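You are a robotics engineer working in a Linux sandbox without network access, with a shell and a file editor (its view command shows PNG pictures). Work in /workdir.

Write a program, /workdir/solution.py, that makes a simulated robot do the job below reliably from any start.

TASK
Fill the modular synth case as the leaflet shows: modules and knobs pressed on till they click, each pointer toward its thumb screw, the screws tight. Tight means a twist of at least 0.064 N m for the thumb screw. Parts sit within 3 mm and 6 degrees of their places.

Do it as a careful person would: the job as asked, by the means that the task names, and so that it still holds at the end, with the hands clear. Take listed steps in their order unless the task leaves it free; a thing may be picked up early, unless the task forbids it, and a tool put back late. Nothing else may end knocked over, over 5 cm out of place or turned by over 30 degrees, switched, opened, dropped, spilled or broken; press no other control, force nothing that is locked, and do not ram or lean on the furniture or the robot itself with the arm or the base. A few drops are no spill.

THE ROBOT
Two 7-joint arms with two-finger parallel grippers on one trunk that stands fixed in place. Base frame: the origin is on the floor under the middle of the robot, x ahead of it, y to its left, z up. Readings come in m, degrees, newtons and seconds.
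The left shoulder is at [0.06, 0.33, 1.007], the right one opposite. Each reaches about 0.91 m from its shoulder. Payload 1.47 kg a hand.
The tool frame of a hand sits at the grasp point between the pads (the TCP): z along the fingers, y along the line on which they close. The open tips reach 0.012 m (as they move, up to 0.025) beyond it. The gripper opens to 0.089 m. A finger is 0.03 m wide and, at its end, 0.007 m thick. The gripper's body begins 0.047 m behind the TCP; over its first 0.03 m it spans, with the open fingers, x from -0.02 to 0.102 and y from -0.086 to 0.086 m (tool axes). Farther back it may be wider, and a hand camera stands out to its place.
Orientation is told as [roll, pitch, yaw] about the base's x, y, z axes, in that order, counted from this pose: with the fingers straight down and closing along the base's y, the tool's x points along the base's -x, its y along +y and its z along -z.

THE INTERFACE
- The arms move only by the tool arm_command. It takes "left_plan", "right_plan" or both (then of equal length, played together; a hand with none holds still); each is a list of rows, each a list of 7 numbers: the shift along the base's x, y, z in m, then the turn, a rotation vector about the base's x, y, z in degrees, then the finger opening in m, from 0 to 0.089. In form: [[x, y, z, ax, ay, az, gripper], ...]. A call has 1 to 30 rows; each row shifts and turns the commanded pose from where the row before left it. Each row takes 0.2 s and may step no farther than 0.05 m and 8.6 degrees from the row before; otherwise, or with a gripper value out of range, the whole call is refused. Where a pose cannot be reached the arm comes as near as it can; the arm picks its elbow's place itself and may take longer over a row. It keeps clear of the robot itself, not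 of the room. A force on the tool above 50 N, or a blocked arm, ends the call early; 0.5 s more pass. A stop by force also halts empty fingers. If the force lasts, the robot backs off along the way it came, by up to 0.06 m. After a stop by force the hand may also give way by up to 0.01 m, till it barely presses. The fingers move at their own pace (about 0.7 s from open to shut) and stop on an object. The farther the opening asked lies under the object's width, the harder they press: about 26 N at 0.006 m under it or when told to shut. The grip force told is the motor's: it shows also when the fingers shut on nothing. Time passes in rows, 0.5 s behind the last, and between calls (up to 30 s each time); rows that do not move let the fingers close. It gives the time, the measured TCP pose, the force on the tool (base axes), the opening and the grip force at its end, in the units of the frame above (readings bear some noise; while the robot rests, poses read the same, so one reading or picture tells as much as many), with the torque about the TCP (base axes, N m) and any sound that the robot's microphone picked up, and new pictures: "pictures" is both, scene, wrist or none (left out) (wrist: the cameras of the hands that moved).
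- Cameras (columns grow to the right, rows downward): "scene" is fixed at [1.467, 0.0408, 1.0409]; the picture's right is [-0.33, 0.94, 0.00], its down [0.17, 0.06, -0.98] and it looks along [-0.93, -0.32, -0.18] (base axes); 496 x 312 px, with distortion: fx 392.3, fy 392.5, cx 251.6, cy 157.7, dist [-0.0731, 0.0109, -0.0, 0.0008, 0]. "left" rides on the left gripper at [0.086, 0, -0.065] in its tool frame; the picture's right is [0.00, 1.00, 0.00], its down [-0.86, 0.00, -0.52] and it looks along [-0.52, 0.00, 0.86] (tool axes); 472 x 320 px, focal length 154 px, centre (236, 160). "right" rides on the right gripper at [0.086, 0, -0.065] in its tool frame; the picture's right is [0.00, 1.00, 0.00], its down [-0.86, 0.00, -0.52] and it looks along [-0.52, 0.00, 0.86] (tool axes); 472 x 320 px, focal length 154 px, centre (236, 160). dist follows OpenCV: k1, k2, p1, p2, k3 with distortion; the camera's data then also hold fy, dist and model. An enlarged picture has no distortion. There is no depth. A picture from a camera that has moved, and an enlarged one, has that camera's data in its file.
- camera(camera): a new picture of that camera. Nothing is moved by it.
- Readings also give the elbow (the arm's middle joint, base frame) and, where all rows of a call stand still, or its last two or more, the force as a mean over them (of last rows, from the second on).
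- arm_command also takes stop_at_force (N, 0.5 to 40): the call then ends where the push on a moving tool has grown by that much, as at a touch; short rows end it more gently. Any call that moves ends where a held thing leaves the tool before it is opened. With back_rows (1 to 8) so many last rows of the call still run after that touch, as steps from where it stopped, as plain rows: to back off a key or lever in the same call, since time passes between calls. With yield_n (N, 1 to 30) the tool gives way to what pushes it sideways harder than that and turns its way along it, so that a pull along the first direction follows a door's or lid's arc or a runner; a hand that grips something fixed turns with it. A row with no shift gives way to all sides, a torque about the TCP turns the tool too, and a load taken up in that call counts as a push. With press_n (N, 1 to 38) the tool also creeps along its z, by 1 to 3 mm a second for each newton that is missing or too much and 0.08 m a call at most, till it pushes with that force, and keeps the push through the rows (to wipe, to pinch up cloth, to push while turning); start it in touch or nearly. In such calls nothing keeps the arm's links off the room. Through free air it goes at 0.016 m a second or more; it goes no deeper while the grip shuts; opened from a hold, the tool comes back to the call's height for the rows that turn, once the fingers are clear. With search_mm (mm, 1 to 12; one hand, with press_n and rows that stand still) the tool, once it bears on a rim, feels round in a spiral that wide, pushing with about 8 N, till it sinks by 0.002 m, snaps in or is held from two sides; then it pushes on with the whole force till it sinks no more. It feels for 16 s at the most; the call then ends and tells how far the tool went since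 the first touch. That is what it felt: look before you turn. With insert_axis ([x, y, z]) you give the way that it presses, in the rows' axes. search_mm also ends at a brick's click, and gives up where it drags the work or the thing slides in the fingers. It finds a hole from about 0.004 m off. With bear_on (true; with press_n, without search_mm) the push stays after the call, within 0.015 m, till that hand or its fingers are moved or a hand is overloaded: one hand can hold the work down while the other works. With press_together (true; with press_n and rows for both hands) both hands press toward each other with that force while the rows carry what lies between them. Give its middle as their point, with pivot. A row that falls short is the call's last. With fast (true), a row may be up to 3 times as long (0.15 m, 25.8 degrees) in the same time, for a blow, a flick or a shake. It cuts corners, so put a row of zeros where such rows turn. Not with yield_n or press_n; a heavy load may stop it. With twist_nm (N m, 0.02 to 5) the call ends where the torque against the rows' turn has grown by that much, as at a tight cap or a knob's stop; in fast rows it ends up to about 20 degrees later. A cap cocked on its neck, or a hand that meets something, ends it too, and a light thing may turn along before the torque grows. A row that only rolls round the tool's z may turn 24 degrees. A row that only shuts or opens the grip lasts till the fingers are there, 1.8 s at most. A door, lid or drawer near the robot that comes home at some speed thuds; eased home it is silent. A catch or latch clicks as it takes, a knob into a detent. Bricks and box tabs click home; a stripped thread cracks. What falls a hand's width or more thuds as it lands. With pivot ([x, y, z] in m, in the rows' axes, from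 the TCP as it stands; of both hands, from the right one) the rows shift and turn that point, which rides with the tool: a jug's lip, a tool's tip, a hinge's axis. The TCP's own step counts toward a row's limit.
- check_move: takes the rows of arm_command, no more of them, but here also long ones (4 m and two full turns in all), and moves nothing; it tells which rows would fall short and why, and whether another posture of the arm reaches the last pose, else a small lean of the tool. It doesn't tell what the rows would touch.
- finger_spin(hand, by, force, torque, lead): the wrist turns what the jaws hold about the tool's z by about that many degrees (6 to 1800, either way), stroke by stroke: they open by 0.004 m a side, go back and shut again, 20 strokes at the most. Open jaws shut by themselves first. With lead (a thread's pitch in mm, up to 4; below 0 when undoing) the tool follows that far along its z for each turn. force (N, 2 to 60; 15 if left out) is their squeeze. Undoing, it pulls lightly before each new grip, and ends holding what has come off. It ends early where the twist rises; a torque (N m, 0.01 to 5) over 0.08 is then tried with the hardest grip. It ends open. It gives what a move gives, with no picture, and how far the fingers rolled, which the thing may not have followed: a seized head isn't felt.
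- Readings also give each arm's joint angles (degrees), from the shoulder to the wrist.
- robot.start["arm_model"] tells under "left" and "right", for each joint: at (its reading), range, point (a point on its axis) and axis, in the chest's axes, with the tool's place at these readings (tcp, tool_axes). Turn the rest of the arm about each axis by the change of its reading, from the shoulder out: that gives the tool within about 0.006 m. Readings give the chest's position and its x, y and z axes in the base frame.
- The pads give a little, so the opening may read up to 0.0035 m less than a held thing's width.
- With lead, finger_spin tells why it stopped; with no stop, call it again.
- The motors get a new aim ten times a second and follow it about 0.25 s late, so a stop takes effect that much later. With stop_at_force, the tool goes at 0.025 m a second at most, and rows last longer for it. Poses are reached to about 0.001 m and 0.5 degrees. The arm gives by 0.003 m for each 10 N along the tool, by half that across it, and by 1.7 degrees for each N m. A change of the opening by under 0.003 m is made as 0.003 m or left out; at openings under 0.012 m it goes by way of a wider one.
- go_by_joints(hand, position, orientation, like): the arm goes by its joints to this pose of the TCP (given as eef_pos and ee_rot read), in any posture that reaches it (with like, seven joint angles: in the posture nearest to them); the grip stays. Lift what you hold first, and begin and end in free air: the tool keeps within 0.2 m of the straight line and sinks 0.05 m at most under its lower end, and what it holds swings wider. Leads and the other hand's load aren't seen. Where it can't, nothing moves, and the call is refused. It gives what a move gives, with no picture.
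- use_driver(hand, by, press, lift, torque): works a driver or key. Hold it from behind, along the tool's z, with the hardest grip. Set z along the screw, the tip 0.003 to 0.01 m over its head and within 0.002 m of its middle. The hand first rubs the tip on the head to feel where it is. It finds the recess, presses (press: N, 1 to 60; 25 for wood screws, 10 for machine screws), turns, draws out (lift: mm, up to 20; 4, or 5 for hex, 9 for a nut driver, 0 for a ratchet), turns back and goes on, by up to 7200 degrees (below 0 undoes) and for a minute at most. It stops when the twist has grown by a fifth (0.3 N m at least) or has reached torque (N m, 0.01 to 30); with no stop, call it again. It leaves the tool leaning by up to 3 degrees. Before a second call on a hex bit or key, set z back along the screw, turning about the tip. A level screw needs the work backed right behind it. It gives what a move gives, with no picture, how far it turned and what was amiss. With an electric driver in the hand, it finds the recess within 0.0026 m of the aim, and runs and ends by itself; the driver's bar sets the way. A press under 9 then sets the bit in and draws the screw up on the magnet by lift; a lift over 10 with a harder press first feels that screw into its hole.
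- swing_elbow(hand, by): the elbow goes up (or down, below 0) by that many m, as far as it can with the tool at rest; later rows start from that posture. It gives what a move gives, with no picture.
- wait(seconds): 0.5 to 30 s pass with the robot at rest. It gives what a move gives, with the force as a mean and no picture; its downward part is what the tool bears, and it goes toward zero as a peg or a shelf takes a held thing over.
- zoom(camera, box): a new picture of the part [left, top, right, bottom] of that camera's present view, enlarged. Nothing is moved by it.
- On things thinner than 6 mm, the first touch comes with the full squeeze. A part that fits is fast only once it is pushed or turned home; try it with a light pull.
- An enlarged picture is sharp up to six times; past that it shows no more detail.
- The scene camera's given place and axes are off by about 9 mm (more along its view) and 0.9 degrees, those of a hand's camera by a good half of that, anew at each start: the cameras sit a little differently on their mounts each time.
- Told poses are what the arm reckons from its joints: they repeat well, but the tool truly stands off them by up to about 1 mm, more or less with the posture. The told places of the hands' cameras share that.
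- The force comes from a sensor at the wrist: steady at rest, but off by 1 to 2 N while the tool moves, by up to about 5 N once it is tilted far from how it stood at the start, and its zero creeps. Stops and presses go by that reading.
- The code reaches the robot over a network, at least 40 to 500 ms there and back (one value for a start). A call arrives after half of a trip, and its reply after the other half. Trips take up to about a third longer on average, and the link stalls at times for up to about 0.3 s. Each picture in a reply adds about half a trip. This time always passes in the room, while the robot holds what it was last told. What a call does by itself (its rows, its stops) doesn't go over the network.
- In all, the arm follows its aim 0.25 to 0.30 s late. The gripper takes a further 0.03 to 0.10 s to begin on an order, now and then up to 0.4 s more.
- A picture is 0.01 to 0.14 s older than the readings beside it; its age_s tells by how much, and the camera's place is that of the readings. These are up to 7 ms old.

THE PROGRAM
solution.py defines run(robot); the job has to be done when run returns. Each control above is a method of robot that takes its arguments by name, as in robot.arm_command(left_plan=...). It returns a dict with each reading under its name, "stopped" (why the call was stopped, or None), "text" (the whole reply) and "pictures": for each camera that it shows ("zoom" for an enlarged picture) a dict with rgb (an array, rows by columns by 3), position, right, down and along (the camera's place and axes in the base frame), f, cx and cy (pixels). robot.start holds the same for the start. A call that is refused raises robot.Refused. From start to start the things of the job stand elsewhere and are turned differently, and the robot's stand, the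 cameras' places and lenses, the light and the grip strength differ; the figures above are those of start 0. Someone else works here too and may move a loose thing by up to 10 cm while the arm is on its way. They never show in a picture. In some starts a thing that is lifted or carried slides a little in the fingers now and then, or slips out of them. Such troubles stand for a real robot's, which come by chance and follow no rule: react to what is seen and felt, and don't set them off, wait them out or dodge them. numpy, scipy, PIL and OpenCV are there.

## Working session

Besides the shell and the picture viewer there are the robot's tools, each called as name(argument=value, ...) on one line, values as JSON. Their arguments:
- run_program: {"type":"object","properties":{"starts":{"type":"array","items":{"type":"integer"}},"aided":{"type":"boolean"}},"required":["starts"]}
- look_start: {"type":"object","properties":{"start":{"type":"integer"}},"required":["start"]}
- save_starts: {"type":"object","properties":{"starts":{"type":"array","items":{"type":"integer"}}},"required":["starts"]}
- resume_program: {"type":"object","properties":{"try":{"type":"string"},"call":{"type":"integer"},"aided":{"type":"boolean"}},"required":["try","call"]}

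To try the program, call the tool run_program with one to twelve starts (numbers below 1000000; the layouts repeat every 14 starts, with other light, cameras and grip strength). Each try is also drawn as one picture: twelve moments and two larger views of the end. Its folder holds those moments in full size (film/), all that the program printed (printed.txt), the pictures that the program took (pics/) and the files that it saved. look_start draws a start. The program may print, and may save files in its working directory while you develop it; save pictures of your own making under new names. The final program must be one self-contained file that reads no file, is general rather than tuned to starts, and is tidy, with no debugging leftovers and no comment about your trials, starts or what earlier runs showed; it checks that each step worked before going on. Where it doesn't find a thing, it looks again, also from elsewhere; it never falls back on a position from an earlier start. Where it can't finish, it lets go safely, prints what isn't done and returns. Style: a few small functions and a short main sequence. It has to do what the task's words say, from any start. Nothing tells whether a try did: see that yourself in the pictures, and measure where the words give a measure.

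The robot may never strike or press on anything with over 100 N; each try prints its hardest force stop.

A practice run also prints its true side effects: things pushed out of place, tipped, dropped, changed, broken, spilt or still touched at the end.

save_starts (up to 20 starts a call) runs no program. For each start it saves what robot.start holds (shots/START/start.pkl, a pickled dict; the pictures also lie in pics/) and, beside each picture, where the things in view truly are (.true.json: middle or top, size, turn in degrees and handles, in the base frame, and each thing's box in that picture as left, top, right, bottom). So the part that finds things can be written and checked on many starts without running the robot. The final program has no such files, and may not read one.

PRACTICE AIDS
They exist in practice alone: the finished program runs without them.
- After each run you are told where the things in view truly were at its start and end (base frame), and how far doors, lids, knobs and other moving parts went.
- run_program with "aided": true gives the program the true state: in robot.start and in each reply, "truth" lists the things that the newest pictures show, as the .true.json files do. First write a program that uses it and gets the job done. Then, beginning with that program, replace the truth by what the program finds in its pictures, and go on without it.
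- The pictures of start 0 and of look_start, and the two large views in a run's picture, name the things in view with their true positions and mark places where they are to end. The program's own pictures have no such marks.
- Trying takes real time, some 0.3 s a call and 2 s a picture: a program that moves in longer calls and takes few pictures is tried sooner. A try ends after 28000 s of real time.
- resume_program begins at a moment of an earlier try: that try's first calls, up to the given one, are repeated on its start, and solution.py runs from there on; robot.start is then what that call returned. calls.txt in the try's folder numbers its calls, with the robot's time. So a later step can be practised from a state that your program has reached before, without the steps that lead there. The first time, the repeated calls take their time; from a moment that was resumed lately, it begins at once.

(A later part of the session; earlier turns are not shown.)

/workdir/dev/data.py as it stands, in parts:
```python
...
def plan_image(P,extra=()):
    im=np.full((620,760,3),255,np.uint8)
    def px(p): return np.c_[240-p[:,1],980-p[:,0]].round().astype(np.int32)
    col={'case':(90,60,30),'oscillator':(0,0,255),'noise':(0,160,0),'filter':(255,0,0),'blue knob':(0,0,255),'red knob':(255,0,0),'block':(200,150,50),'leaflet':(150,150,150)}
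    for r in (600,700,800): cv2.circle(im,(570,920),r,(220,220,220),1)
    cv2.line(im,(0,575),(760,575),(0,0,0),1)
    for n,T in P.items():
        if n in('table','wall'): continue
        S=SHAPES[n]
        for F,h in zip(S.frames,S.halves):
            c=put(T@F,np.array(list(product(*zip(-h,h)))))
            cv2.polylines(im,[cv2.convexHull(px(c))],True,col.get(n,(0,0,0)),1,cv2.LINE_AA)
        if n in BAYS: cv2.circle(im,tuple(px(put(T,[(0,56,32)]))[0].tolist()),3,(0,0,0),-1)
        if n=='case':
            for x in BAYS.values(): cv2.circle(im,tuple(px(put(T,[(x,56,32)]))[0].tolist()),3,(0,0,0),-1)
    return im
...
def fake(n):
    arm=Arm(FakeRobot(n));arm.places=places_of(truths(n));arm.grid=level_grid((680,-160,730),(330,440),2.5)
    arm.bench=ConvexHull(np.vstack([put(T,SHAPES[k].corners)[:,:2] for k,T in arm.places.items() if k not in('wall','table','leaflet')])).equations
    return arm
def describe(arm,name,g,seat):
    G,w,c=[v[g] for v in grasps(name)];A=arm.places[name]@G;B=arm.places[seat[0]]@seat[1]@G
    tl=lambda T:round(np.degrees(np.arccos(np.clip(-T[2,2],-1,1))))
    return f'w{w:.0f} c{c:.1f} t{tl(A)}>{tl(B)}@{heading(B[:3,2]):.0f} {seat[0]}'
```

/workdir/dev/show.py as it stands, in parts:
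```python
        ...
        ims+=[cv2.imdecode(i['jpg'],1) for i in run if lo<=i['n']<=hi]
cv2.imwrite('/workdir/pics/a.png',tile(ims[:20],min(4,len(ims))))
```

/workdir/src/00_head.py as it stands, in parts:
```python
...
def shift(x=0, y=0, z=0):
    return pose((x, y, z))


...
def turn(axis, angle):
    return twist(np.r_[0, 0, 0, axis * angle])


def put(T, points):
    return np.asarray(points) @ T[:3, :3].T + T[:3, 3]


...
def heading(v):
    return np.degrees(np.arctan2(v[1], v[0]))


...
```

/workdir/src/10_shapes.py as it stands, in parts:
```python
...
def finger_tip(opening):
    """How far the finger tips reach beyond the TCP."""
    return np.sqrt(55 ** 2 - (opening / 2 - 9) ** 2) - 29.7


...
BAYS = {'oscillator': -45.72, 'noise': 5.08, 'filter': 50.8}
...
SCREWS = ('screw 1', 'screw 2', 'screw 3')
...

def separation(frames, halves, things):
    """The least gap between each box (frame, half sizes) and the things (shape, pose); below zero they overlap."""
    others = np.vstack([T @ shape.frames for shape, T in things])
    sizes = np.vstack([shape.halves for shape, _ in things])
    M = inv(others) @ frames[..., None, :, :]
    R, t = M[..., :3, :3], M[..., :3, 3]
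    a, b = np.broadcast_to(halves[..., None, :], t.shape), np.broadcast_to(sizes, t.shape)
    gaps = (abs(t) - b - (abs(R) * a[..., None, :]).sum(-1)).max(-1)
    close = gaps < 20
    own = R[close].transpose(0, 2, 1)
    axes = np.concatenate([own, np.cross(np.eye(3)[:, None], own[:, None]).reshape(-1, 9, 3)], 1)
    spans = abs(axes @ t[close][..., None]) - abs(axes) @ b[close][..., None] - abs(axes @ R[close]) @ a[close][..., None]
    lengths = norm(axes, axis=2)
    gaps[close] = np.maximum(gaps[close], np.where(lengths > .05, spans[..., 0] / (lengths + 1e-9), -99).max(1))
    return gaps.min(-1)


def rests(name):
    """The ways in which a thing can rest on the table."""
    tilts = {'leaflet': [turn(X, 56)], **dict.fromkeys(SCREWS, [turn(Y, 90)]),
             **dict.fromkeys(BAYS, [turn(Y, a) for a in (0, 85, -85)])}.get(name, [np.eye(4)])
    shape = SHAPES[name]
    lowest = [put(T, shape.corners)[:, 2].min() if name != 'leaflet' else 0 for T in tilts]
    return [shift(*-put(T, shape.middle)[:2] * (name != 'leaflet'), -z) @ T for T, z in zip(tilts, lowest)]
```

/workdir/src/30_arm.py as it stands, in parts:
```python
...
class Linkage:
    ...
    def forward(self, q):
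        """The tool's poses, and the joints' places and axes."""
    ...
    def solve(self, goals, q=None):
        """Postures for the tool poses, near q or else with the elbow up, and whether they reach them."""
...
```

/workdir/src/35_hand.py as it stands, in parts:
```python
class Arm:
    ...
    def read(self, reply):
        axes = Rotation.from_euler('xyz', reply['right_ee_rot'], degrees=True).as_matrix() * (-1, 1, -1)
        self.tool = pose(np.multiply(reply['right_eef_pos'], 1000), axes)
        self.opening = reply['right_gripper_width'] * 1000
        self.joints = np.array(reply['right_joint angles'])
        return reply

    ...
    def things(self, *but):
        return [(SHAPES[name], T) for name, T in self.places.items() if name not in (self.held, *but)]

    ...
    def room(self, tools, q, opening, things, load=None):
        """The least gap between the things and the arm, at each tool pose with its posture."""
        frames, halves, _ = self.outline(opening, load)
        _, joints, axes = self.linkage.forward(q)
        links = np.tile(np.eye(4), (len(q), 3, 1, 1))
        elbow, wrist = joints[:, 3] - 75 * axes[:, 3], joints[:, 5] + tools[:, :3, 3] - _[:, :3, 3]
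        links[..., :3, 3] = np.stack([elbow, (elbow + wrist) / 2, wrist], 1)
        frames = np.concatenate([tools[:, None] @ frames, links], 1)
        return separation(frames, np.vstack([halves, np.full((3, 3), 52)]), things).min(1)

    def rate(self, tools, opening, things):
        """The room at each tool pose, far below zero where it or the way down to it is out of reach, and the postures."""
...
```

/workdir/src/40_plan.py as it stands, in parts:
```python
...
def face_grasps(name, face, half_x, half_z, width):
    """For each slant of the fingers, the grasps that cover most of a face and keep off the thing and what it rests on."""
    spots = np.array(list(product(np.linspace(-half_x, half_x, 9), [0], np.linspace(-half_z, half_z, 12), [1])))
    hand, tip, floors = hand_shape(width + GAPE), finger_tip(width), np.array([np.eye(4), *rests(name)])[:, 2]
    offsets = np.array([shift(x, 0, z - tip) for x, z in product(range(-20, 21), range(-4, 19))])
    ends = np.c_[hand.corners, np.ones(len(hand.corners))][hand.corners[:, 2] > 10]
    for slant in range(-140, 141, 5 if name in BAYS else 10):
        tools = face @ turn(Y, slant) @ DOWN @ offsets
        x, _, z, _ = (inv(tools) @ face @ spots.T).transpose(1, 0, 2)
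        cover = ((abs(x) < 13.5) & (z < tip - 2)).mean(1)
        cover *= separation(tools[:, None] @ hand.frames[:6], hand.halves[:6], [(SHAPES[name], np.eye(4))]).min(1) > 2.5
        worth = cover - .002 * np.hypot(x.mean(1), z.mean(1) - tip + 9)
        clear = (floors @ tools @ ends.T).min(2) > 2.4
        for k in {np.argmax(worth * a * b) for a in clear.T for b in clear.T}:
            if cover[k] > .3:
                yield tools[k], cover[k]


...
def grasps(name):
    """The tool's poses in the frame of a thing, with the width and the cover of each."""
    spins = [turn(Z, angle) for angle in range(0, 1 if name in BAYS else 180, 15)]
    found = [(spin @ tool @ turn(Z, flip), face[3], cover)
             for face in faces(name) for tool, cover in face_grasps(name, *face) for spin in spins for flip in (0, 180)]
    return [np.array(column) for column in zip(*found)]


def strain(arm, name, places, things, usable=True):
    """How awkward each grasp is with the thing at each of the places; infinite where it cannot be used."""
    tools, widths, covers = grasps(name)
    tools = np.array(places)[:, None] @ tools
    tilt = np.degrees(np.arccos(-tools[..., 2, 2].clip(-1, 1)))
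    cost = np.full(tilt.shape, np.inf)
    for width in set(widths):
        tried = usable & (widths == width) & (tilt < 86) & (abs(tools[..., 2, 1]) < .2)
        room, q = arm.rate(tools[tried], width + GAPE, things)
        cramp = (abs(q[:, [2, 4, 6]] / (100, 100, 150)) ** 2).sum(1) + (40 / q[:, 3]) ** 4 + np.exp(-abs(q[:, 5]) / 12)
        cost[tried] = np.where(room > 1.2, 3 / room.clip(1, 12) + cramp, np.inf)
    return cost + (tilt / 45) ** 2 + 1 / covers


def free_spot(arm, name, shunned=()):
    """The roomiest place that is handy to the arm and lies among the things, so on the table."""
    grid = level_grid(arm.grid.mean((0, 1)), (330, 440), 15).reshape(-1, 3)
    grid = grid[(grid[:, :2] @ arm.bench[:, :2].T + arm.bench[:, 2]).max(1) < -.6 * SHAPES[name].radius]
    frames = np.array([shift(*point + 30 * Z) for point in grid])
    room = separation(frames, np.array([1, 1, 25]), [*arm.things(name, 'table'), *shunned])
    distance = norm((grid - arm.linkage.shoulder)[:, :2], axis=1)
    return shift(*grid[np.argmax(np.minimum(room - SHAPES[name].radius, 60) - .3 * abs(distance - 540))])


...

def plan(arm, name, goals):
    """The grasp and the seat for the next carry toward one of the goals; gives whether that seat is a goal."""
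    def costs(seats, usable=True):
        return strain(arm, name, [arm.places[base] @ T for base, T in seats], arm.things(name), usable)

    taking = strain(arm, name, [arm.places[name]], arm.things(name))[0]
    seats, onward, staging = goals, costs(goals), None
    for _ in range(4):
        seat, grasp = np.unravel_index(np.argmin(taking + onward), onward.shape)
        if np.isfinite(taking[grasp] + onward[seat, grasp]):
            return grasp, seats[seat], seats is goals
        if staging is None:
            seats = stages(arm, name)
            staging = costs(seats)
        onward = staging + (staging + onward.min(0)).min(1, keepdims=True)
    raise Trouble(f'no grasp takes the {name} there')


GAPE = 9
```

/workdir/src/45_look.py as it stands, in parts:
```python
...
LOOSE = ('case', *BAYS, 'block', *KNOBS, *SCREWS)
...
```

```bash
cd /workdir && cut -c1-420 runs/014_start11/trace.txt; echo; cut -c1-300 runs/014_start1/trace.txt | tail -30
```

```text
[11 t24] survey q [ -4.  29.  54. 101. -13.  19. -17.]
[26 t44]   fit 1 case  0.81 [ 686.1 -316.3  751.3] d 
[26 t44] mount oscillator q [ -4. -11.  39. 113.   8.  65.  -6.]
[26 t44] locate case q [ -4. -11.  39. 113.   8.  65.  -6.]
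[28 t66]   fit 2 case  0.96 [ 686.8 -316.3  750.8] d [ 0.7 -0.  -0.5  0.1 -0.4 -0.1]
[28 t66] locate oscillator q [-18.  11.  19. 122.  -6.  33.   4.]
[30 t69]   fit 3 oscillator  0.95 [671.1 -88.6 754.1] d [ 1.1  1.4 -2.7 -0.1  0.1 -1.6]
[30 t69] plan oscillator w12 c0.75 t0@-135 > t0@58 case [ 705.4 -362.7  797. ] True 3.5s
[34 t80]   fit 4 oscillator  0.86 [670.8 -88.8 754.5] d [-0.3 -0.2  0.4  0.  -0.4  0. ]
[40 t92]   fit 5 oscillator held 0.82 [ 685.8 -362.4  834.7] d [ 0.5 -0.4 -5.1 -0.3 -0.9 -0.2]
[42 t95]   fit 6 case  0.85 [ 687.2 -316.   750.6] d [ 0.3  0.3 -0.2  0.   0.1  0.1]
[43 t95]   fit 7 oscillator held 0.82 [ 686.2 -361.7  810.3] d [ 0.2 -0.  -0.1  0.2  0.1  0.2]
[46 t104]   * arm_command {'press_n': 22, 'search_mm': 4, 'insert_axis': [0, 0, -1]} | stop: stopped in row 2 (right hand): it sank and bears again, or is held from two sides; the commanded pose is now the measured one | heard: snap F [-0.4, 0.0, 0.3] T [0.02, 0.03, -0.02] p [0.7064, -0.3612, 0.8023] w 0.012 q [-2.1, 45.8, -0.9, 77.4, 0.4, 57.8, 88.4] {'the right tool went since the first touch': [0.0005, 0.0005, -0.
[46 t104] release case q [-2. 46. -1. 77.  0. 58. 88.]
[49 t108] locate oscillator q [-2. 43. -1. 76.  0. 62. 88.]
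[51 t112]   fit 8 oscillator  0.91 [ 685.2 -361.7  762.3] d [-0.3 -0.1 -1.6  0.5 -0.7  0.1]
[51 t112] mount noise q [-17.  13.  14. 121.  -6.  32.   4.]
[51 t112] locate case q [-17.  13.  14. 121.  -6.  32.   4.]
[53 t115]   fit 9 case  0.94 [ 686.7 -315.8  750.6] d [-0.5  0.2  0.  -0.1 -0.1 -0. ]
[53 t115] locate noise q [-15.  11.  16. 122.  -6.  32.   4.]
[55 t119]   fit 10 noise  0.84 [ 882.3 -220.7  748.3] d [-0.2 -0.8 -2.3  0.  -0.  -1.9]
[55 t119] plan noise w12 c0.46 t60@51 > t25@-92 case [ 707.  -303.4  800.6] True 3.1s
[59 t130]   fit 11 noise  0.79 [ 881.3 -219.8  748.1] d [-1.   0.9 -0.1  0.3 -0.3 -0. ]
[65 t143]   fit 12 noise held 0.83 [ 687.2 -310.6  839.5] d [-0.   0.3 -0.4  0.1 -0.1 -0.2]
[67 t145]   fit 13 case  0.91 [ 686.7 -316.4  751.4] d [ 0.1 -0.6  0.8  0.1  0.3 -0.1]
[68 t145]   fit 14 noise held 0.86 [ 686.5 -310.   810.4] d [ 0.   0.4  0.1  0.3 -0.1  0.1]
[73 t171]   * arm_command {'press_n': 22, 'search_mm': 4, 'insert_axis': [0, 0, -1]} | stop: None | heard: None F [7.3, 6.6, 4.7] T [0.44, -0.41, -0.19] p [0.7044, -0.3054, 0.8039] w 0.0123 q [-3.7, 49.9, 20.6, 74.4, -42.7, 68.9, -58.6] {'the right tool went since the first touch': [-0.0034, -0.0011, -0.0049]}
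[73 t171] release case q [ -4.  50.  21.  74. -43.  69. -59.]
[76 t176] locate noise q [ -4.  47.  21.  74. -41.  74. -62.]
[78 t180]   fit 15 noise  0.90 [ 684.3 -312.4  764.5] d [-0.3  0.1 -0.7  0.1 -0.7 -0.6]
[78 t180] mount filter q [-17.  13.  19. 121.  -8.  32.   6.]
[78 t180] locate case q [-17.  13.  19. 121.  -8.  32.   6.]
[80 t183]   fit 16 case  0.90 [ 685.2 -316.5  750.7] d [-1.5 -0.1 -0.7 -0.2 -0.3  0.1]
[80 t183] locate filter q [-18.  11.  19. 122.  -7.  32.   5.]
[82 t187]   fit 17 filter  0.96 [ 544.3 -162.9  754.3] d [-0.8 -0.5 -2.5 -0.1  0.   0.6]
[82 t187] plan filter w12 c0.75 t0@-118 > t0@30 case [ 706.7 -266.3  797. ] True 3.4s
[87 t197]   fit 18 filter  0.85 [ 543.9 -163.   754.5] d [-0.4 -0.1  0.3  0.1 -0.3 -0. ]
[93 t210]   fit 19 filter held 0.80 [ 688.1 -265.5  840.2] d [ 0.3 -0.1  0.5 -0.3 -0.1 -0.3]
[95 t212]   fit 20 case  0.97 [ 685.3 -316.5  751.5] d [ 0.1 -0.   0.8 -0.   0.1 -0.1]
[96 t212]   fit 21 filter held 0.85 [ 686.3 -266.1  810.9] d [ 0.  -0.1  0.1 -0.   0.1 -0. ]
[99 t221]   * arm_command {'press_n': 22, 'search_mm': 4, 'insert_axis': [0, 0, -1]} | stop: stopped in row 2 (right hand): it sank and bears again, or is held from two sides; the commanded pose is now the measured one | heard: snap F [-1.7, 0.3, 0.9] T [-0.02, -0.14, 0.0] p [0.707, -0.2656, 0.7967] w 0.012 q [2.6, 47.0, 4.5, 76.6, -4.1, 57.4, 99.7] {'the right tool went since the first touch': [0.0005, 0.0004, -0.00
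[99 t221] release case q [  3.  47.   4.  77.  -4.  57. 100.]
[102 t225] locate filter q [ 3. 44.  4. 75. -4. 62. 99.]
[104 t229]   fit 22 filter  0.86 [ 686.7 -266.2  762.4] d [ 0.2 -0.5 -0.8  0.4 -0.2 -0. ]

[46 t89] release case q [  7.  65.  18.  48. -19.  60.  11.]
[49 t92] locate oscillator q [  7.  63.  18.  45. -18.  65.  10.]
[51 t95]   fit 8 oscillator  0.99 [ 789.9 -164.9  762.9] d [ 0.7  0.4 -0.2 -0.2  0.4 -0.2]
[51 t95] mount noise q [ -4.  36.  21.  88. -17.  44.  10.]
[51 t95] locate case q [ -4.  36.  21.  88. -17.  44.  10.]
[53 t97]   fit 9 case  0.98 [ 744.5 -173.9  751.6] d [ 0.1 -0.1  0.3  0.2  0.1 -0.1]
[53 t97] locate noise q [ -7.  25.  22. 103. -15.  39.  10.]
[55 t100]   fit 10 noise  0.76 [ 931.1 -301.3  755.2] d [ 1.2  1.2  0.1 -0.1  0.1  0.6]
[55 t100] plan noise w12 c0.38 t50@1 > t50@11 case [ 729.5 -156.4  800.5] True 3.0s
[59 t108]   fit 11 noise  0.29 [ 932.  -301.6  755.3] d [ 0.9 -0.3  0.1 -0.  -0.   2. ]
[59 t108] !! TROUBLE the noise is no longer where it was
[59 t108] Traceback (most recent call last):
  File "solution.py", line 1048, in run
    try: _run(_Robot(robot))
         ~~~~^^^^^^^^^^^^^^^
  File "solution.py", line 990, in run
    mount(arm, name)
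    ~~~~~^^^^^^^^^^^
  File "solution.py", line 1015, in g
    try: return f(arm, *a, **k)
                ~^^^^^^^^^^^^^^
  File "solution.py", line 959, in mount
    goal = deliver(arm, name, [('case', shift(BAYS[name], 0, 8))])
  File "solution.py", line 943, in deliver
    pick(arm, name, grasp)
    ~~~~^^^^^^^^^^^^^^^^^^
  File "solution.py", line 891, in pick
    raise Trouble(f'the {name} is no longer where it was')
<run_path>.Trouble: the noise is no longer where it was
```

```bash
cd /workdir && ls runs runs/014_start11 dev shots; cat dev/t_plan.py dev/lib.py; nproc
```

```text
dev:
base.py
data.py
e1.py
e2.py
e3.py
e4.py
e5.py
e6.py
e7.py
e8.py
fit.py
joint.pkl
kin.py
lib.py
show.py
t.py
t_cal.py
t_joint.py
t_plan.py
trace.py
viz.py
x_arm.py

runs:
002_start9
003_start9
004_start4
005_start5
006_start2
007_start4
008_start4
009_start4
010_start4
011_start4
012_start4
013_start0
013_start1
013_start10
013_start11
013_start12
013_start2
013_start3
013_start5
013_start6
013_start7
013_start8
013_start9
014_start1
014_start11

runs/014_start11:
calls.txt
film
film.png
ims.pkl
pics
printed.txt
solution.py
trace.txt

shots:
0
1
10
11
12
13
2
3
4
5
6
7
8
9
from data import *
t=time.time()
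for n in ('oscillator','noise','blue knob','screw 1'): print(n,len(grasps(n)[0]),round(time.time()-t,1))
for s in map(int,sys.argv[1:]):
    arm=fake(s);print('==',s,end=' ');t=time.time()
    for n in BAYS:
        goal=('case',shift(BAYS[n],0,8));print(n[:3],end=': ')
        for _ in range(4):
            try: g,seat,last=plan(arm,n,[goal])
            except Trouble as e: print('FAIL',end='');seat,last=goal,True
            else: print(describe(arm,n,g,seat),end=', ')
            arm.places[n]=arm.places[seat[0]]@seat[1]
            if last: break
        print(' | ',end='')
    print(round(time.time()-t))
import sys, glob, pickle, time, json
sys.path.insert(0, '/workdir/dev')
for f in sorted(glob.glob('/workdir/src/*.py')):
    exec(compile(open(f).read(), f, 'exec'))
from viz import tile, save
np.set_printoptions(precision=2, suppress=True, linewidth=200)
MOUNT0 = pose((86, 0, -65), Rotation.from_matrix(np.transpose([Y, (-.8556, 0, -.5176), (-.5176, 0, .8556)])).as_matrix())
def overlay(view, sets, k=2, gamma=1.):
    im = cv2.resize(np.clip(255 * (view.rgb / 255) ** gamma, 0, 255).astype(np.uint8), None, fx=k, fy=k, interpolation=cv2.INTER_CUBIC)
    for P, c in zip(sets, [(255, 0, 255), (0, 255, 0), (255, 255, 0), (0, 255, 255)] * 9):
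        for u, v in (view.pixels(P) + .5) * k - .5:
            if abs(u) < 5000 and abs(v) < 5000:
                cv2.circle(im, (int(u * 8), int(v * 8)), 7, c, -1, cv2.LINE_AA, 3)
    return im
2
```

```bash
cd /workdir && cat > dev/t_lay.py <<'E'
from data import *
ims=[]
for s in range(14):
    arm=fake(s);P=arm.places
    d=[round(norm((put(P['case'],(x,56,0))-arm.linkage.shoulder)[:2])) for x in BAYS.values()]
    print(s,d,'case',P['case'][:2,3],round(heading(P['case'][:,0])),'block',P['block'][:2,3].round(),round(norm((P['block'][:3,3]-arm.linkage.shoulder)[:2])),[n for n in LOOSE if n not in P])
    im=plan_image(P);cv2.putText(im,str(s),(10,40),0,1.5,(0,0,0),3);ims.append(cv2.resize(im,None,fx=.52,fy=.52,interpolation=cv2.INTER_AREA))
ims+= [ims[0]*0+255]*2
cv2.imwrite('/workdir/pics/a.png',np.vstack([np.hstack(ims[i:i+4]) for i in range(0,16,4)])[...,::-1])
E
python dev/t_lay.py
```

```text
0 [754, 766, 779] case [ 758. -198.] -63 block [ 525. -372.] 467 []
1 [748, 697, 651] case [ 744. -173.] -169 block [ 525. -272.] 469 []
2 [777, 727, 683] case [ 776. -121.] -180 block [ 525. -222.] 477 []
3 [691, 739, 782] case [ 741. -107.] 2 block [ 525. -272.] 468 []
4 [745, 730, 719] case [ 701. -111.] -88 block [ 525. -172.] 491 []
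5 [721, 705, 694] case [ 702. -209.] -97 block [ 525. -372.] 467 []
6 [749, 699, 653] case [ 748. -199.] -168 block [ 525. -272.] 469 []
7 [779, 771, 765] case [ 770. -239.] -92 block [ 525. -272.] 469 []
8 [640, 669, 697] case [726. -79.] 77 block [ 525. -272.] 469 []
9 [724, 673, 627] case [ 738. -287.] 180 block [ 525. -372.] 467 []
10 [758, 760, 764] case [ 748. -183.] -74 block [ 525. -372.] 467 []
11 [570, 572, 577] case [ 687. -316.] 88 block [ 525. -372.] 467 []
12 [819, 856, 890] case [806.  -1.] -16 block [ 525. -172.] 491 []
13 [660, 710, 755] case [ 754. -237.] 5 block [ 525. -272.] 469 []
```

View /workdir/pics/a.png

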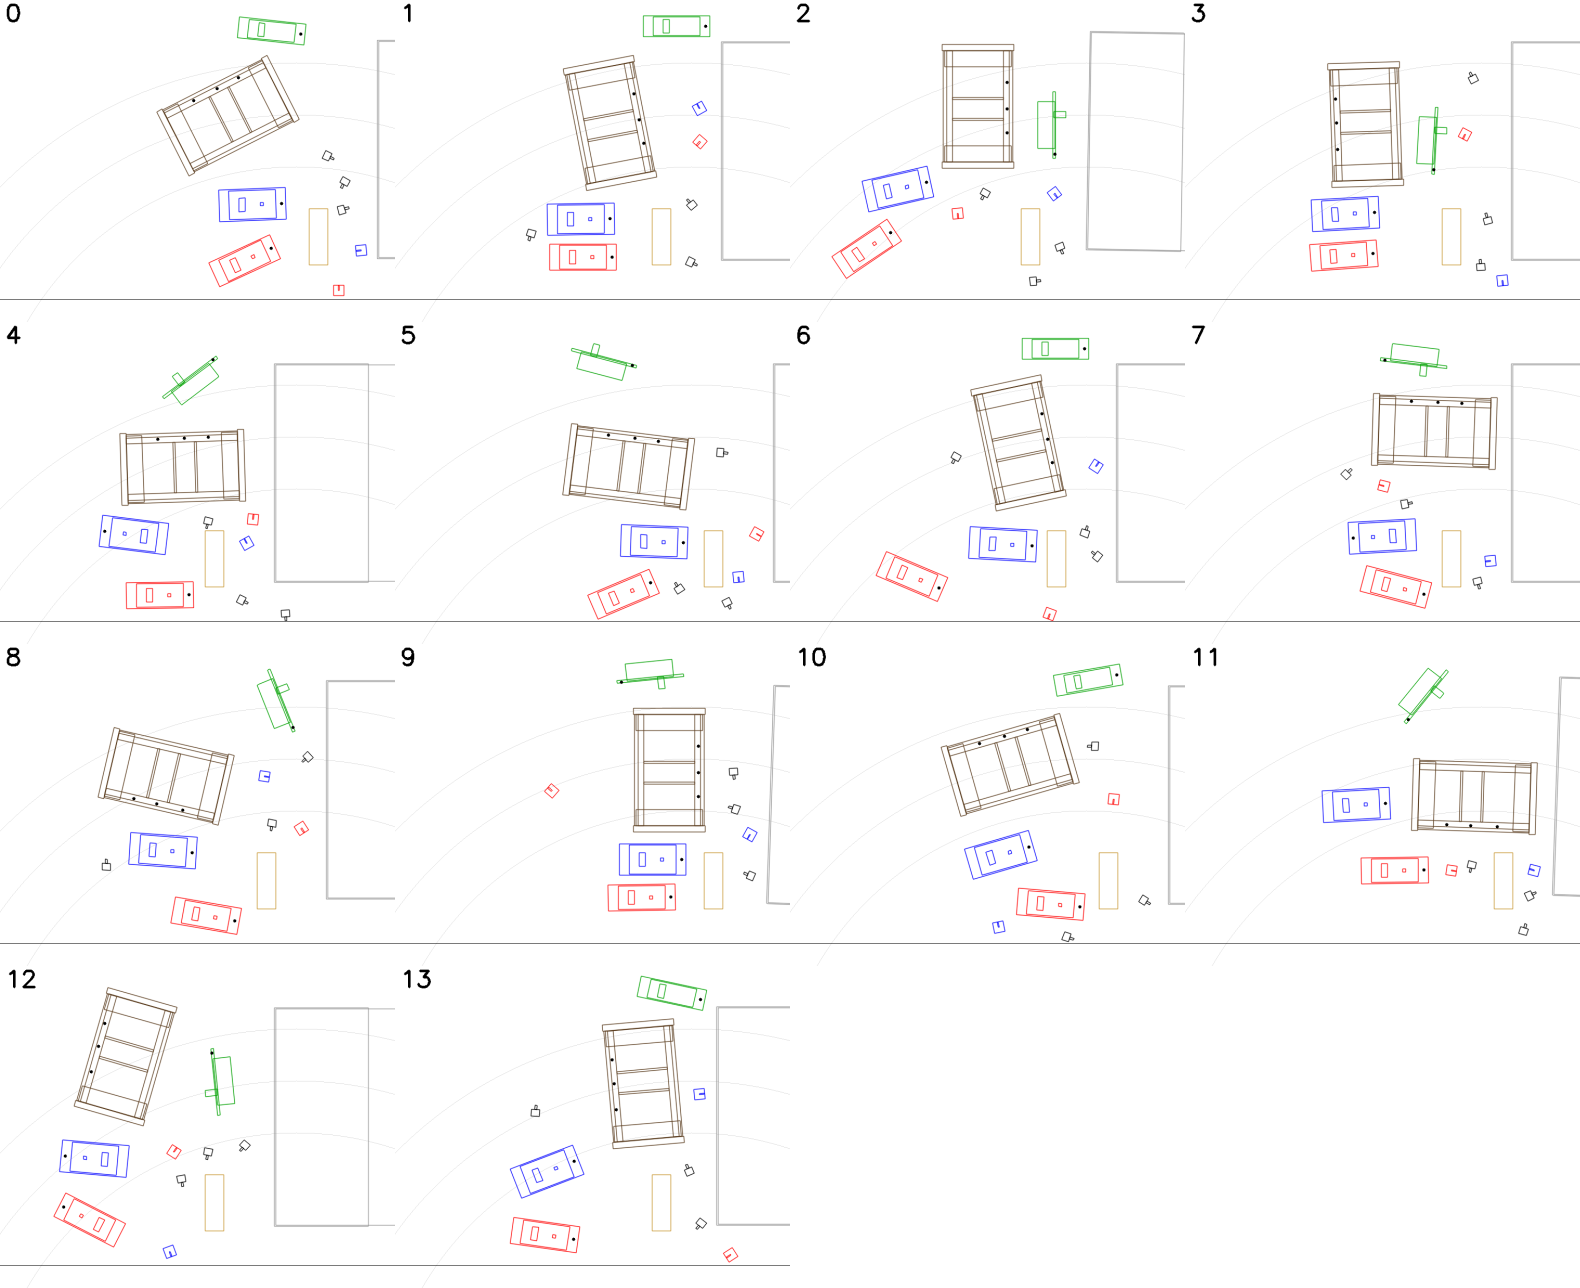

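```bash
cd /workdir && python - <<'E'
import re
p='src/40_plan.py';s=open(p).read()
s=s.replace('''def plan(arm, name, goals):
    """The grasp and the seat for the next carry toward one of the goals; gives whether that seat is a goal."""''','''def plan(arm, name, goals, usable=True):
    """The grasp and the seat for the next carry toward a goal, which takes a usable grasp; gives whether that seat is a goal."""''')
s=s.replace("seats, onward, staging = goals, costs(goals), None","seats, onward, staging = goals, costs(goals, usable), None")
open(p,'w').write(s)
E
cat > dev/t_screw.py <<'E'
from data import *
for s in map(int,sys.argv[1:]):
    arm=fake(s);print('==',s,end=' ');t=time.time()
    for n in BAYS: arm.places[n]=arm.places['case']@shift(BAYS[n],0,8)
    for n,x in zip(SCREWS,(-36,0,36)):
        goals=[('block',shift(x,0,17)@turn(Z,a)) for a in range(0,360,30)]
        for _ in range(4):
            try: g,seat,last=plan(arm,n,goals)
            except Trouble as e: print('FAIL',end='');seat,last=goals[0],True
            else: print(describe(arm,n,g,seat),end=', ')
            arm.places[n]=arm.places[seat[0]]@seat[1]
            if last: break
        print(' | ',end='')
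    print(round(time.time()-t))
E
python - <<'E'
import sys;sys.path.insert(0,'dev')
from data import *
for n in ('screw 1','red knob'):
    G,w,c=grasps(n);print(n,len(G))
    for g,cc in zip(G,c):
        if abs(g[1,1]-(-1))<1e-6 or False: print(' slant',round(np.degrees(np.arctan2(-g[0,2],-g[2,2]))),'tcp',g[:3,3].round(1),'tip',put(g,(0,0,finger_tip(w[0]))).round(1),round(cc,2))
E
python dev/t_screw.py 0 1 2 3 4 5 6
```

```text
screw 1 1752
 slant -140 tcp [-21.3   0.   -3.4] tip [-5.1  0.  16. ] 0.66
 slant -140 tcp [-21.7   0.    0.8] tip [-5.5  0.  20.2] 0.56
 slant -140 tcp [-9.6  0.  -0.2] tip [ 6.7  0.  19.2] 1.0
 slant -130 tcp [-22.6   0.    1.9] tip [-3.2  0.  18.1] 0.66
 slant -130 tcp [-11.2   0.    2.3] tip [ 8.2  0.  18.6] 1.0
 slant -130 tcp [-22.5   0.    3.3] tip [-3.1  0.  19.5] 0.65
 slant -120 tcp [-23.1   0.    5.9] tip [-1.2  0.  18.5] 0.69
 slant -120 tcp [-22.9   0.    3.6] tip [-1.   0.  16.3] 0.77
 slant -120 tcp [-15.    0.    5.9] tip [ 6.9  0.  18.6] 1.0
 slant -110 tcp [-23.2   0.   10.8] tip [ 0.6  0.  19.5] 0.64
 slant -110 tcp [-10.2   0.   10.2] tip [13.6  0.  18.9] 1.0
 slant -110 tcp [-22.7   0.    6.7] tip [ 1.   0.  15.4] 0.92
 slant -100 tcp [-22.1   0.   14.8] tip [ 2.8  0.  19.2] 0.63
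 slant -100 tcp [-21.3   0.    4.8] tip [3.6 0.  9.2] 1.0
 slant -100 tcp [-11.9   0.   14.6] tip [13.  0. 19.] 0.81
 slant -90 tcp [-20.3   0.   18.5] tip [ 5.   0.  18.5] 0.58
 slant -90 tcp [-11.3   0.   18.5] tip [14.   0.  18.5] 0.67
 slant -90 tcp [-20.3   0.    6.5] tip [5.  0.  6.5] 1.0
 slant -80 tcp [-17.9   0.   21.8] tip [ 7.   0.  17.4] 0.63
 slant -80 tcp [-21.3   0.    8.2] tip [3.6 0.  3.8] 1.0
 slant -70 tcp [-15.9   0.   25.1] tip [ 7.9  0.  16.4] 0.64
 slant -70 tcp [-22.7   0.    6.3] tip [ 1.   0.  -2.4] 0.92
 slant -60 tcp [-12.4   0.   27.5] tip [ 9.5  0.  14.9] 0.64
 slant -60 tcp [-22.9   0.    9.4] tip [-1.   0.  -3.3] 0.77
 slant -50 tcp [-8.6  0.  29.4] tip [10.8  0.  13.1] 0.65
 slant -50 tcp [-22.6   0.   11.1] tip [-3.2  0.  -5.1] 0.66
 slant -40 tcp [-4.5  0.  30.5] tip [11.8  0.  11.1] 0.65
 slant -40 tcp [-21.3   0.   16.4] tip [-5.1  0.  -3. ] 0.66
 slant -30 tcp [-0.3  0.  30.9] tip [12.4  0.   9. ] 0.66
 slant -30 tcp [-19.5   0.   16.3] tip [-6.9  0.  -5.6] 0.72
 slant -20 tcp [ 4.   0.  30.6] tip [12.6  0.   6.8] 0.67
 slant -20 tcp [-17.2   0.   18.6] tip [-8.5  0.  -5.1] 0.85
 slant -10 tcp [ 7.1  0.  29.4] tip [11.5  0.   4.5] 0.67
 slant -10 tcp [-14.2   0.   29.7] tip [-9.8  0.   4.8] 0.33
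 slant -10 tcp [-14.6   0.   20.5] tip [-10.3   0.   -4.4] 0.95
 slant 0 tcp [-11.    0.   22.8] tip [-11.    0.   -2.5] 1.0
 slant 0 tcp [ 0.   0.  27.8] tip [0.  0.  2.5] 0.67
 slant 0 tcp [-11.    0.   27.8] tip [-11.    0.    2.5] 0.67
 slant 10 tcp [-6.6  0.  21.2] tip [-10.9   0.   -3.8] 1.0
 slant 10 tcp [-7.1  0.  29.4] tip [-11.5   0.    4.5] 0.67
 slant 20 tcp [-4.   0.  30.6] tip [-12.6   0.    6.8] 0.67
 slant 20 tcp [-2.3  0.  23.6] tip [-10.9   0.   -0.2] 1.0
 slant 30 tcp [ 0.3  0.  30.9] tip [-12.4   0.    9. ] 0.66
 slant 30 tcp [ 2.3  0.  20.5] tip [-10.3   0.   -1.4] 1.0
 slant 40 tcp [ 4.5  0.  30.5] tip [-11.8   0.   11.1] 0.65
 slant 40 tcp [ 5.5  0.  19.3] tip [-10.8   0.   -0.1] 1.0
 slant 50 tcp [ 8.6  0.  29.4] tip [-10.8   0.   13.1] 0.65
 slant 50 tcp [ 7.2  0.  29.5] tip [-12.2   0.   13.2] 0.55
 slant 50 tcp [ 8.3  0.  17.3] tip [-11.1   0.    1.1] 1.0
 slant 60 tcp [12.4  0.  27.5] tip [-9.5  0.  14.9] 0.64
 slant 60 tcp [10.2  0.  27.4] tip [-11.7   0.   14.8] 0.55
 slant 60 tcp [10.5  0.  14.9] tip [-11.4   0.    2.2] 1.0
 slant 70 tcp [15.9  0.  25.1] tip [-7.9  0.  16.4] 0.64
 slant 70 tcp [12.5  0.  11. ] tip [-11.3   0.    2.4] 1.0
 slant 70 tcp [10.5  0.  25.2] tip [-13.2   0.   16.6] 0.45
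 slant 80 tcp [17.9  0.  21.8] tip [-7.   0.  17.4] 0.63
 slant 80 tcp [14.1  0.   9. ] tip [-10.8   0.    4.6] 1.0
 slant 80 tcp [13.8  0.  22.1] tip [-11.1   0.   17.7] 0.55
 slant 90 tcp [15.3  0.   6.5] tip [-10.    0.    6.5] 1.0
 slant 90 tcp [11.3  0.  18.5] tip [-14.    0.   18.5] 0.67
 slant 100 tcp [11.9  0.  14.6] tip [-13.   0.  19.] 0.81
 slant 100 tcp [14.1  0.   4. ] tip [-10.8   0.    8.4] 1.0
 slant 110 tcp [10.2  0.  10.2] tip [-13.6   0.   18.9] 1.0
 slant 110 tcp [12.5  0.   2. ] tip [-11.3   0.   10.6] 1.0
 slant 120 tcp [10.5  0.  -1.9] tip [-11.4   0.   10.8] 1.0
 slant 120 tcp [15.   0.   5.9] tip [-6.9  0.  18.6] 1.0
 slant 120 tcp [10.5  0.   6.2] tip [-11.4   0.   18.8] 1.0
 slant 130 tcp [ 8.3  0.  -4.3] tip [-11.1   0.   11.9] 1.0
 slant 130 tcp [12.6  0.   2.4] tip [-6.7  0.  18.7] 1.0
 slant 130 tcp [7.6 0.  2.7] tip [-11.7   0.   19. ] 1.0
 slant 140 tcp [ 9.6  0.  -0.2] tip [-6.7  0.  19.2] 1.0
 slant 140 tcp [ 5.6  0.  -4.8] tip [-10.7   0.   14.5] 1.0
 slant 140 tcp [5.3 0.  0.1] tip [-10.9   0.   19.5] 1.0
red knob 696
 slant -140 tcp [-10.8   0.    0.2] tip [ 5.4  0.  19.6] 1.0
 slant -130 tcp [-12.1   0.    2.3] tip [ 7.3  0.  18.5] 1.0
 slant -120 tcp [-12.6   0.    5.8] tip [ 9.3  0.  18.5] 1.0
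 slant -110 tcp [-9.5  0.  10.4] tip [14.3  0.  19. ] 1.0
 slant -100 tcp [-11.5   0.   14.6] tip [13.4  0.  19. ] 0.82
 slant -90 tcp [-16.3   0.   18.5] tip [ 9.   0.  18.5] 0.67
 slant -80 tcp [-18.2   0.   21.9] tip [ 6.7  0.  17.5] 0.67
 slant -70 tcp [-16.6   0.   25.2] tip [ 7.2  0.  16.5] 0.68
 slant -60 tcp [-12.6   0.   27.3] tip [ 9.3  0.  14.7] 0.72
 slant -50 tcp [-9.1  0.  29.2] tip [10.3  0.  12.9] 0.72
 slant -40 tcp [-5.4  0.  30.5] tip [10.9  0.  11.1] 0.71
 slant -30 tcp [-0.1  0.  30.7] tip [12.5  0.   8.8] 0.73
 slant -20 tcp [ 3.7  0.  30.4] tip [12.4  0.   6.6] 0.75
 slant -10 tcp [ 6.5  0.  29.2] tip [10.9  0.   4.3] 0.75
 slant 0 tcp [ 0.   0.  27.8] tip [0.  0.  2.5] 0.75
 slant 10 tcp [-6.5  0.  29.2] tip [-10.9   0.    4.3] 0.75
 slant 20 tcp [-3.7  0.  30.4] tip [-12.4   0.    6.6] 0.75
 slant 30 tcp [ 0.1  0.  30.7] tip [-12.5   0.    8.8] 0.73
 slant 40 tcp [ 5.4  0.  30.5] tip [-10.9   0.   11.1] 0.71
 slant 50 tcp [ 9.1  0.  29.2] tip [-10.3   0.   12.9] 0.72
 slant 60 tcp [12.6  0.  27.3] tip [-9.3  0.  14.7] 0.72
 slant 70 tcp [16.6  0.  25.2] tip [-7.2  0.  16.5] 0.68
 slant 80 tcp [18.2  0.  21.9] tip [-6.7  0.  17.5] 0.67
 slant 90 tcp [16.3  0.  18.5] tip [-9.   0.  18.5] 0.67
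 slant 100 tcp [11.5  0.  14.6] tip [-13.4   0.   19. ] 0.82
 slant 110 tcp [ 9.5  0.  10.4] tip [-14.3   0.   19. ] 1.0
 slant 120 tcp [12.6  0.   5.8] tip [-9.3  0.  18.5] 1.0
 slant 130 tcp [12.1  0.   2.3] tip [-7.3  0.  18.5] 1.0
 slant 140 tcp [10.8  0.   0.2] tip [-5.4  0.  19.6] 1.0bash:  2974 Killed                     python dev/t_screw.py 0 1 2 3 4 5 6
```

```bash
cd /workdir && python - <<'E'
p='src/10_shapes.py';s=open(p).read()
a=s.index('def separation');b=s.index('def rests')
s=s[:a]+'''def separation(frames, halves, things):
    """The least gap between the things (shape, pose) and each set of boxes (frames, half sizes); below zero they overlap."""
    if len(frames) > 200:
        return np.concatenate([separation(part, halves, things) for part in np.array_split(frames, 2)])
    others = inv(np.vstack([T @ shape.frames for shape, T in things]))
    sizes = np.vstack([shape.halves for shape, _ in things])
    middles = np.tensordot(frames[..., 3], others[:, :3], (-1, -1))
    gaps = norm(np.maximum(abs(middles) - sizes, 0), axis=-1) - norm(halves, axis=1)[:, None]
    i, j, k = np.nonzero(gaps < 20)
    R = others[k, :3, :3] @ frames[i, j, :3, :3]
    own = R.transpose(0, 2, 1)
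    axes = np.concatenate([0 * own + np.eye(3), own, np.cross(np.eye(3)[:, None], own[:, None]).reshape(-1, 9, 3)], 1)
    spans = abs(axes @ middles[i, j, k, :, None]) - abs(axes) @ sizes[k, :, None] - abs(axes @ R) @ halves[j, :, None]
    lengths = norm(axes, axis=2)
    gaps[i, j, k] = np.where(lengths > .05, spans[..., 0] / (lengths + 1e-9), -99).max(1)
    return gaps.min((1, 2))


'''+s[b:]
open(p,'w').write(s)
p='src/35_hand.py';s=open(p).read()
s=s.replace("things).min(1)\n","things)\n")
s=s.replace('''        _, joints, axes = self.linkage.forward(q)''','''        reached, joints, axes = self.linkage.forward(q)''').replace("- _[:, :3, 3]","- reached[:, :3, 3]")
open(p,'w').write(s)
p='src/40_plan.py';s=open(p).read()
s=s.replace("np.eye(4))]).min(1) > 2.5","np.eye(4))]) > 2.5")
s=s.replace('''    frames = np.array([shift(*point + 30 * Z) for point in grid])
    room = separation(frames, np.array([1, 1, 25]), [*arm.things(name, 'table'), *shunned])''','''    frames = np.array([[shift(*point + 8 * Z)] for point in grid])
    room = separation(frames, np.ones((1, 3)), [*arm.things(name, 'table'), *shunned])''')
s=s.replace('''        room, q = arm.rate(tools[tried], width + GAPE, things)
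''','''        distinct, index = np.unique(tools[tried].round(4), axis=0, return_inverse=True)
        room, q = (v[index] for v in arm.rate(distinct, width + GAPE, things))
''')
open(p,'w').write(s)
E
python -c "import numpy;print(numpy.__version__)"; free -m; python dev/t_plan.py 9 11;  python dev/t_screw.py 0 1 2 3 4 5 6
```

```text
2.3.5
               total        used        free      shared  buff/cache   available
Mem:            3984         260        3804          13          89        3724
Swap:              0           0           0
oscillator 188 2.6
noise 412 4.7
blue knob 696 5.0
screw 1 1752 5.3
== 9 osc: w12 c0.7 t5>5@-0 case,  | noi: FAIL | fil: w12 c0.8 t0>0@0 case,  | 4
== 11 osc: w12 c0.8 t0>0@0 case,  | noi: w12 c0.5 t60>25@-92 case,  | fil: w12 c0.8 t0>0@0 case,  | 0
== 0 FAIL | FAIL | FAIL | 6
== 1 FAIL | FAIL | FAIL | 5
== 2 FAIL | FAIL | FAIL | 5
== 3 FAIL | FAIL | FAIL | 5
== 4 FAIL | FAIL | FAIL | 5
== 5 FAIL | FAIL | FAIL | 5
== 6 FAIL | FAIL | FAIL | 5
```

```bash
cd /workdir && cat > dev/t.py <<'E'
from data import *
arm=fake(0);n='screw 1'
G,w,c=grasps(n)
print(arm.places[n])
tk=strain(arm,n,[arm.places[n]],arm.things(n))[0];print(np.isfinite(tk).sum())
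goals=[('block',shift(0,0,17)@turn(Z,a)) for a in range(0,360,30)]
on=strain(arm,n,[arm.places[b]@T for b,T in goals],arm.things(n));print(np.isfinite(on).sum(1))
sl=lambda g:round(np.degrees(np.arctan2(-g[0,2],-g[2,2])))
print(sorted({sl(G[i]) for i in np.nonzero(np.isfinite(tk))[0]}))
print(sorted({sl(G[i]) for i in np.nonzero(np.isfinite(on).any(0))[0] if abs(abs(G[i][1,1])-1)<1e-6}))
arm=fake(9);n='noise'
for k in ('oscillator',): arm.places[k]=arm.places['case']@shift(BAYS[k],0,8)
G,w,c=grasps(n)
tools=arm.places[n]@G
tilt=np.degrees(np.arccos(-tools[:,2,2].clip(-1,1)))
ok=(tilt<86)&(abs(tools[:,2,1])<.2)
q,good=arm.linkage.solve(tools[ok]);room=arm.room(tools[ok],q,21,arm.things(n))
for a in zip(w[ok],tilt[ok].round(),heading(tools[ok][:,:3,2].T).round(),good,room.round(1),q[:,3].round()): 
    if a[3] or a[4]>0: print([float(v) for v in a],end=' ')
E
python dev/t.py
```

```text
[[   0.      0.48    0.87  625.81]
 [  -0.      0.87   -0.48 -419.79]
 [  -1.      0.      0.    738.  ]
 [   0.      0.      0.      1.  ]]
27
[320 319 315 315 316 318 322 323 327 327 326 324]
[-140, -130, -120, -110, -100, -90, -80, -70, -60]
[-70, -60, -50, -40, -30, -20, -10, 0, 10, 20, 30, 40, 50, 60, 70]
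[12.0, 80.0, 6.0, 1.0, -56.0, 43.0] [12.0, 80.0, 6.0, 1.0, -70.2, 42.0] [12.0, 75.0, 6.0, 1.0, -53.3, 53.0] [12.0, 75.0, 6.0, 1.0, -61.1, 53.0] [12.0, 70.0, 6.0, 1.0, -54.2, 59.0] [12.0, 70.0, 6.0, 1.0, -53.1, 58.0] [12.0, 65.0, 6.0, 1.0, -31.5, 63.0] [12.0, 65.0, 6.0, 1.0, -42.4, 62.0] [12.0, 60.0, 6.0, 1.0, -20.4, 65.0] [12.0, 60.0, 6.0, 1.0, -31.0, 64.0] [12.0, 55.0, 6.0, 1.0, -14.4, 66.0] [12.0, 55.0, 6.0, 1.0, -29.2, 64.0] [12.0, 50.0, 6.0, 1.0, -10.2, 65.0] [12.0, 50.0, 6.0, 1.0, -31.1, 64.0] [12.0, 45.0, 6.0, 1.0, -8.1, 62.0] [12.0, 45.0, 6.0, 1.0, -37.2, 62.0] [12.0, 45.0, 6.0, 1.0, -8.9, 62.0] [12.0, 45.0, 6.0, 1.0, -37.1, 61.0] [12.0, 40.0, 6.0, 1.0, -7.5, 58.0] [12.0, 40.0, 6.0, 1.0, -30.4, 57.0] [12.0, 40.0, 6.0, 1.0, -6.1, 58.0] [12.0, 40.0, 6.0, 1.0, -29.4, 57.0] [12.0, 35.0, 6.0, 1.0, -2.8, 51.0] [12.0, 35.0, 6.0, 1.0, -24.2, 49.0] [12.0, 35.0, 6.0, 1.0, -0.9, 51.0] [12.0, 35.0, 6.0, 1.0, -20.6, 49.0] [12.0, 30.0, 6.0, 1.0, 0.9, 39.0] [12.0, 30.0, 6.0, 1.0, -0.1, 38.0] [12.0, 25.0, 6.0, 0.0, 0.8, 36.0] [12.0, 25.0, 6.0, 0.0, 4.5, 36.0] [12.0, 20.0, 6.0, 0.0, 0.9, 36.0] [12.0, 20.0, 6.0, 0.0, 6.3, 36.0] [12.0, 15.0, 6.0, 0.0, 3.3, 36.0] [12.0, 15.0, 6.0, 0.0, 6.5, 36.0] [12.0, 15.0, 6.0, 0.0, 2.3, 36.0] [12.0, 10.0, 6.0, 0.0, 5.7, 36.0] [12.0, 10.0, 6.0, 0.0, 5.7, 36.0] [12.0, 10.0, 6.0, 0.0, 4.7, 36.0] [12.0, 10.0, 6.0, 0.0, 4.7, 36.0] [12.0, 5.0, 6.0, 0.0, 6.0, 36.0] [12.0, 5.0, 6.0, 0.0, 6.0, 36.0] [12.0, 0.0, -97.0, 0.0, 8.3, 36.0] [12.0, 0.0, -97.0, 0.0, 8.3, 36.0] [12.0, 5.0, -174.0, 0.0, 7.8, 36.0] [12.0, 5.0, -174.0, 0.0, 7.8, 36.0] [12.0, 10.0, -174.0, 0.0, 7.5, 36.0] [12.0, 10.0, -174.0, 0.0, 7.5, 36.0] [12.0, 15.0, -174.0, 0.0, 6.9, 36.0] [12.0, 15.0, -174.0, 0.0, 6.9, 36.0] [12.0, 20.0, -174.0, 0.0, 6.7, 36.0] [12.0, 20.0, -174.0, 0.0, 6.7, 36.0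] [12.0, 25.0, -174.0, 0.0, 7.6, 36.0] [12.0, 25.0, -174.0, 0.0, 7.6, 36.0] [12.0, 30.0, -174.0, 0.0, 9.0, 36.0] [12.0, 30.0, -174.0, 0.0, 9.0, 36.0] [32.0, 75.0, 97.0, 0.0, 1.6, 36.0] [32.0, 70.0, 98.0, 0.0, 8.0, 36.0] [32.0, 65.0, 98.0, 0.0, 9.7, 36.0] [32.0, 60.0, 99.0, 0.0, 6.3, 36.0] [32.0, 55.0, 99.0, 0.0, 2.7, 36.0] [32.0, 55.0, 99.0, 0.0, 4.7, 36.0] [32.0, 50.0, 100.0, 0.0, 0.4, 36.0] [32.0, 50.0, 100.0, 0.0, 4.6, 36.0] [32.0, 45.0, 101.0, 0.0, 4.1, 36.0] [32.0, 40.0, 102.0, 0.0, 4.4, 36.0] [32.0, 40.0, 102.0, 0.0, 4.4, 36.0] [32.0, 35.0, 103.0, 0.0, 3.9, 36.0] [32.0, 35.0, 103.0, 0.0, 3.9, 36.0] [32.0, 30.0, 105.0, 0.0, 4.3, 36.0] [32.0, 30.0, 105.0, 0.0, 4.3, 36.0] [32.0, 25.0, 107.0, 0.0, 4.4, 36.0] [32.0, 25.0, 107.0, 0.0, 4.4, 36.0] [32.0, 21.0, 109.0, 0.0, 4.5, 36.0] [32.0, 21.0, 109.0, 0.0, 4.5, 36.0] [32.0, 16.0, 114.0, 0.0, 4.5, 36.0] [32.0, 16.0, 114.0, 0.0, 4.5, 36.0] [32.0, 11.0, 122.0, 0.0, 4.7, 36.0] [32.0, 11.0, 122.0, 0.0, 4.7, 36.0] [32.0, 7.0, 141.0, 0.0, 6.9, 36.0] [32.0, 7.0, 141.0, 0.0, 6.9, 36.0] [32.0, 7.0, 141.0, 0.0, 0.6, 36.0] [32.0, 7.0, 141.0, 0.0, 0.6, 36.0] [32.0, 5.0, -174.0, 0.0, 9.2, 36.0] [32.0, 5.0, -174.0, 0.0, 9.2, 36.0] [32.0, 5.0, -174.0, 0.0, 5.2, 36.0] [32.0, 5.0, -174.0, 0.0, 5.2, 36.0] [32.0, 7.0, -129.0, 0.0, 0.2, 36.0] [32.0, 7.0, -129.0, 0.0, 0.2, 36.0] [32.0, 7.0, -129.0, 0.0, 6.9, 36.0] [32.0, 7.0, -129.0, 0.0, 6.9, 36.0] [32.0, 11.0, -110.0, 0.0, 4.8, 36.0] [32.0, 11.0, -110.0, 0.0, 4.8, 36.0] [32.0, 16.0, -102.0, 0.0, 4.5, 36.0] [32.0, 16.0, -102.0, 0.0, 4.5, 36.0] [32.0, 21.0, -97.0, 0.0, 4.5, 36.0] [32.0, 21.0, -97.0, 0.0, 4.5, 36.0] [32.0, 25.0, -95.0, 0.0, 4.5, 36.0] [32.0, 25.0, -95.0, 0.0, 4.5, 36.0] [32.0, 30.0, -93.0, 0.0, 4.3, 36.0] [32.0, 30.0, -93.0, 0.0, 4.3, 36.0] [32.0, 35.0, -91.0, 0.0, 4.4, 36.0] [32.0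, 35.0, -91.0, 0.0, 4.4, 36.0] [32.0, 40.0, -90.0, 0.0, 4.1, 36.0] [32.0, 40.0, -90.0, 0.0, 4.1, 36.0] [32.0, 45.0, -89.0, 0.0, 4.1, 36.0] [32.0, 50.0, -88.0, 0.0, 4.3, 36.0] 
```

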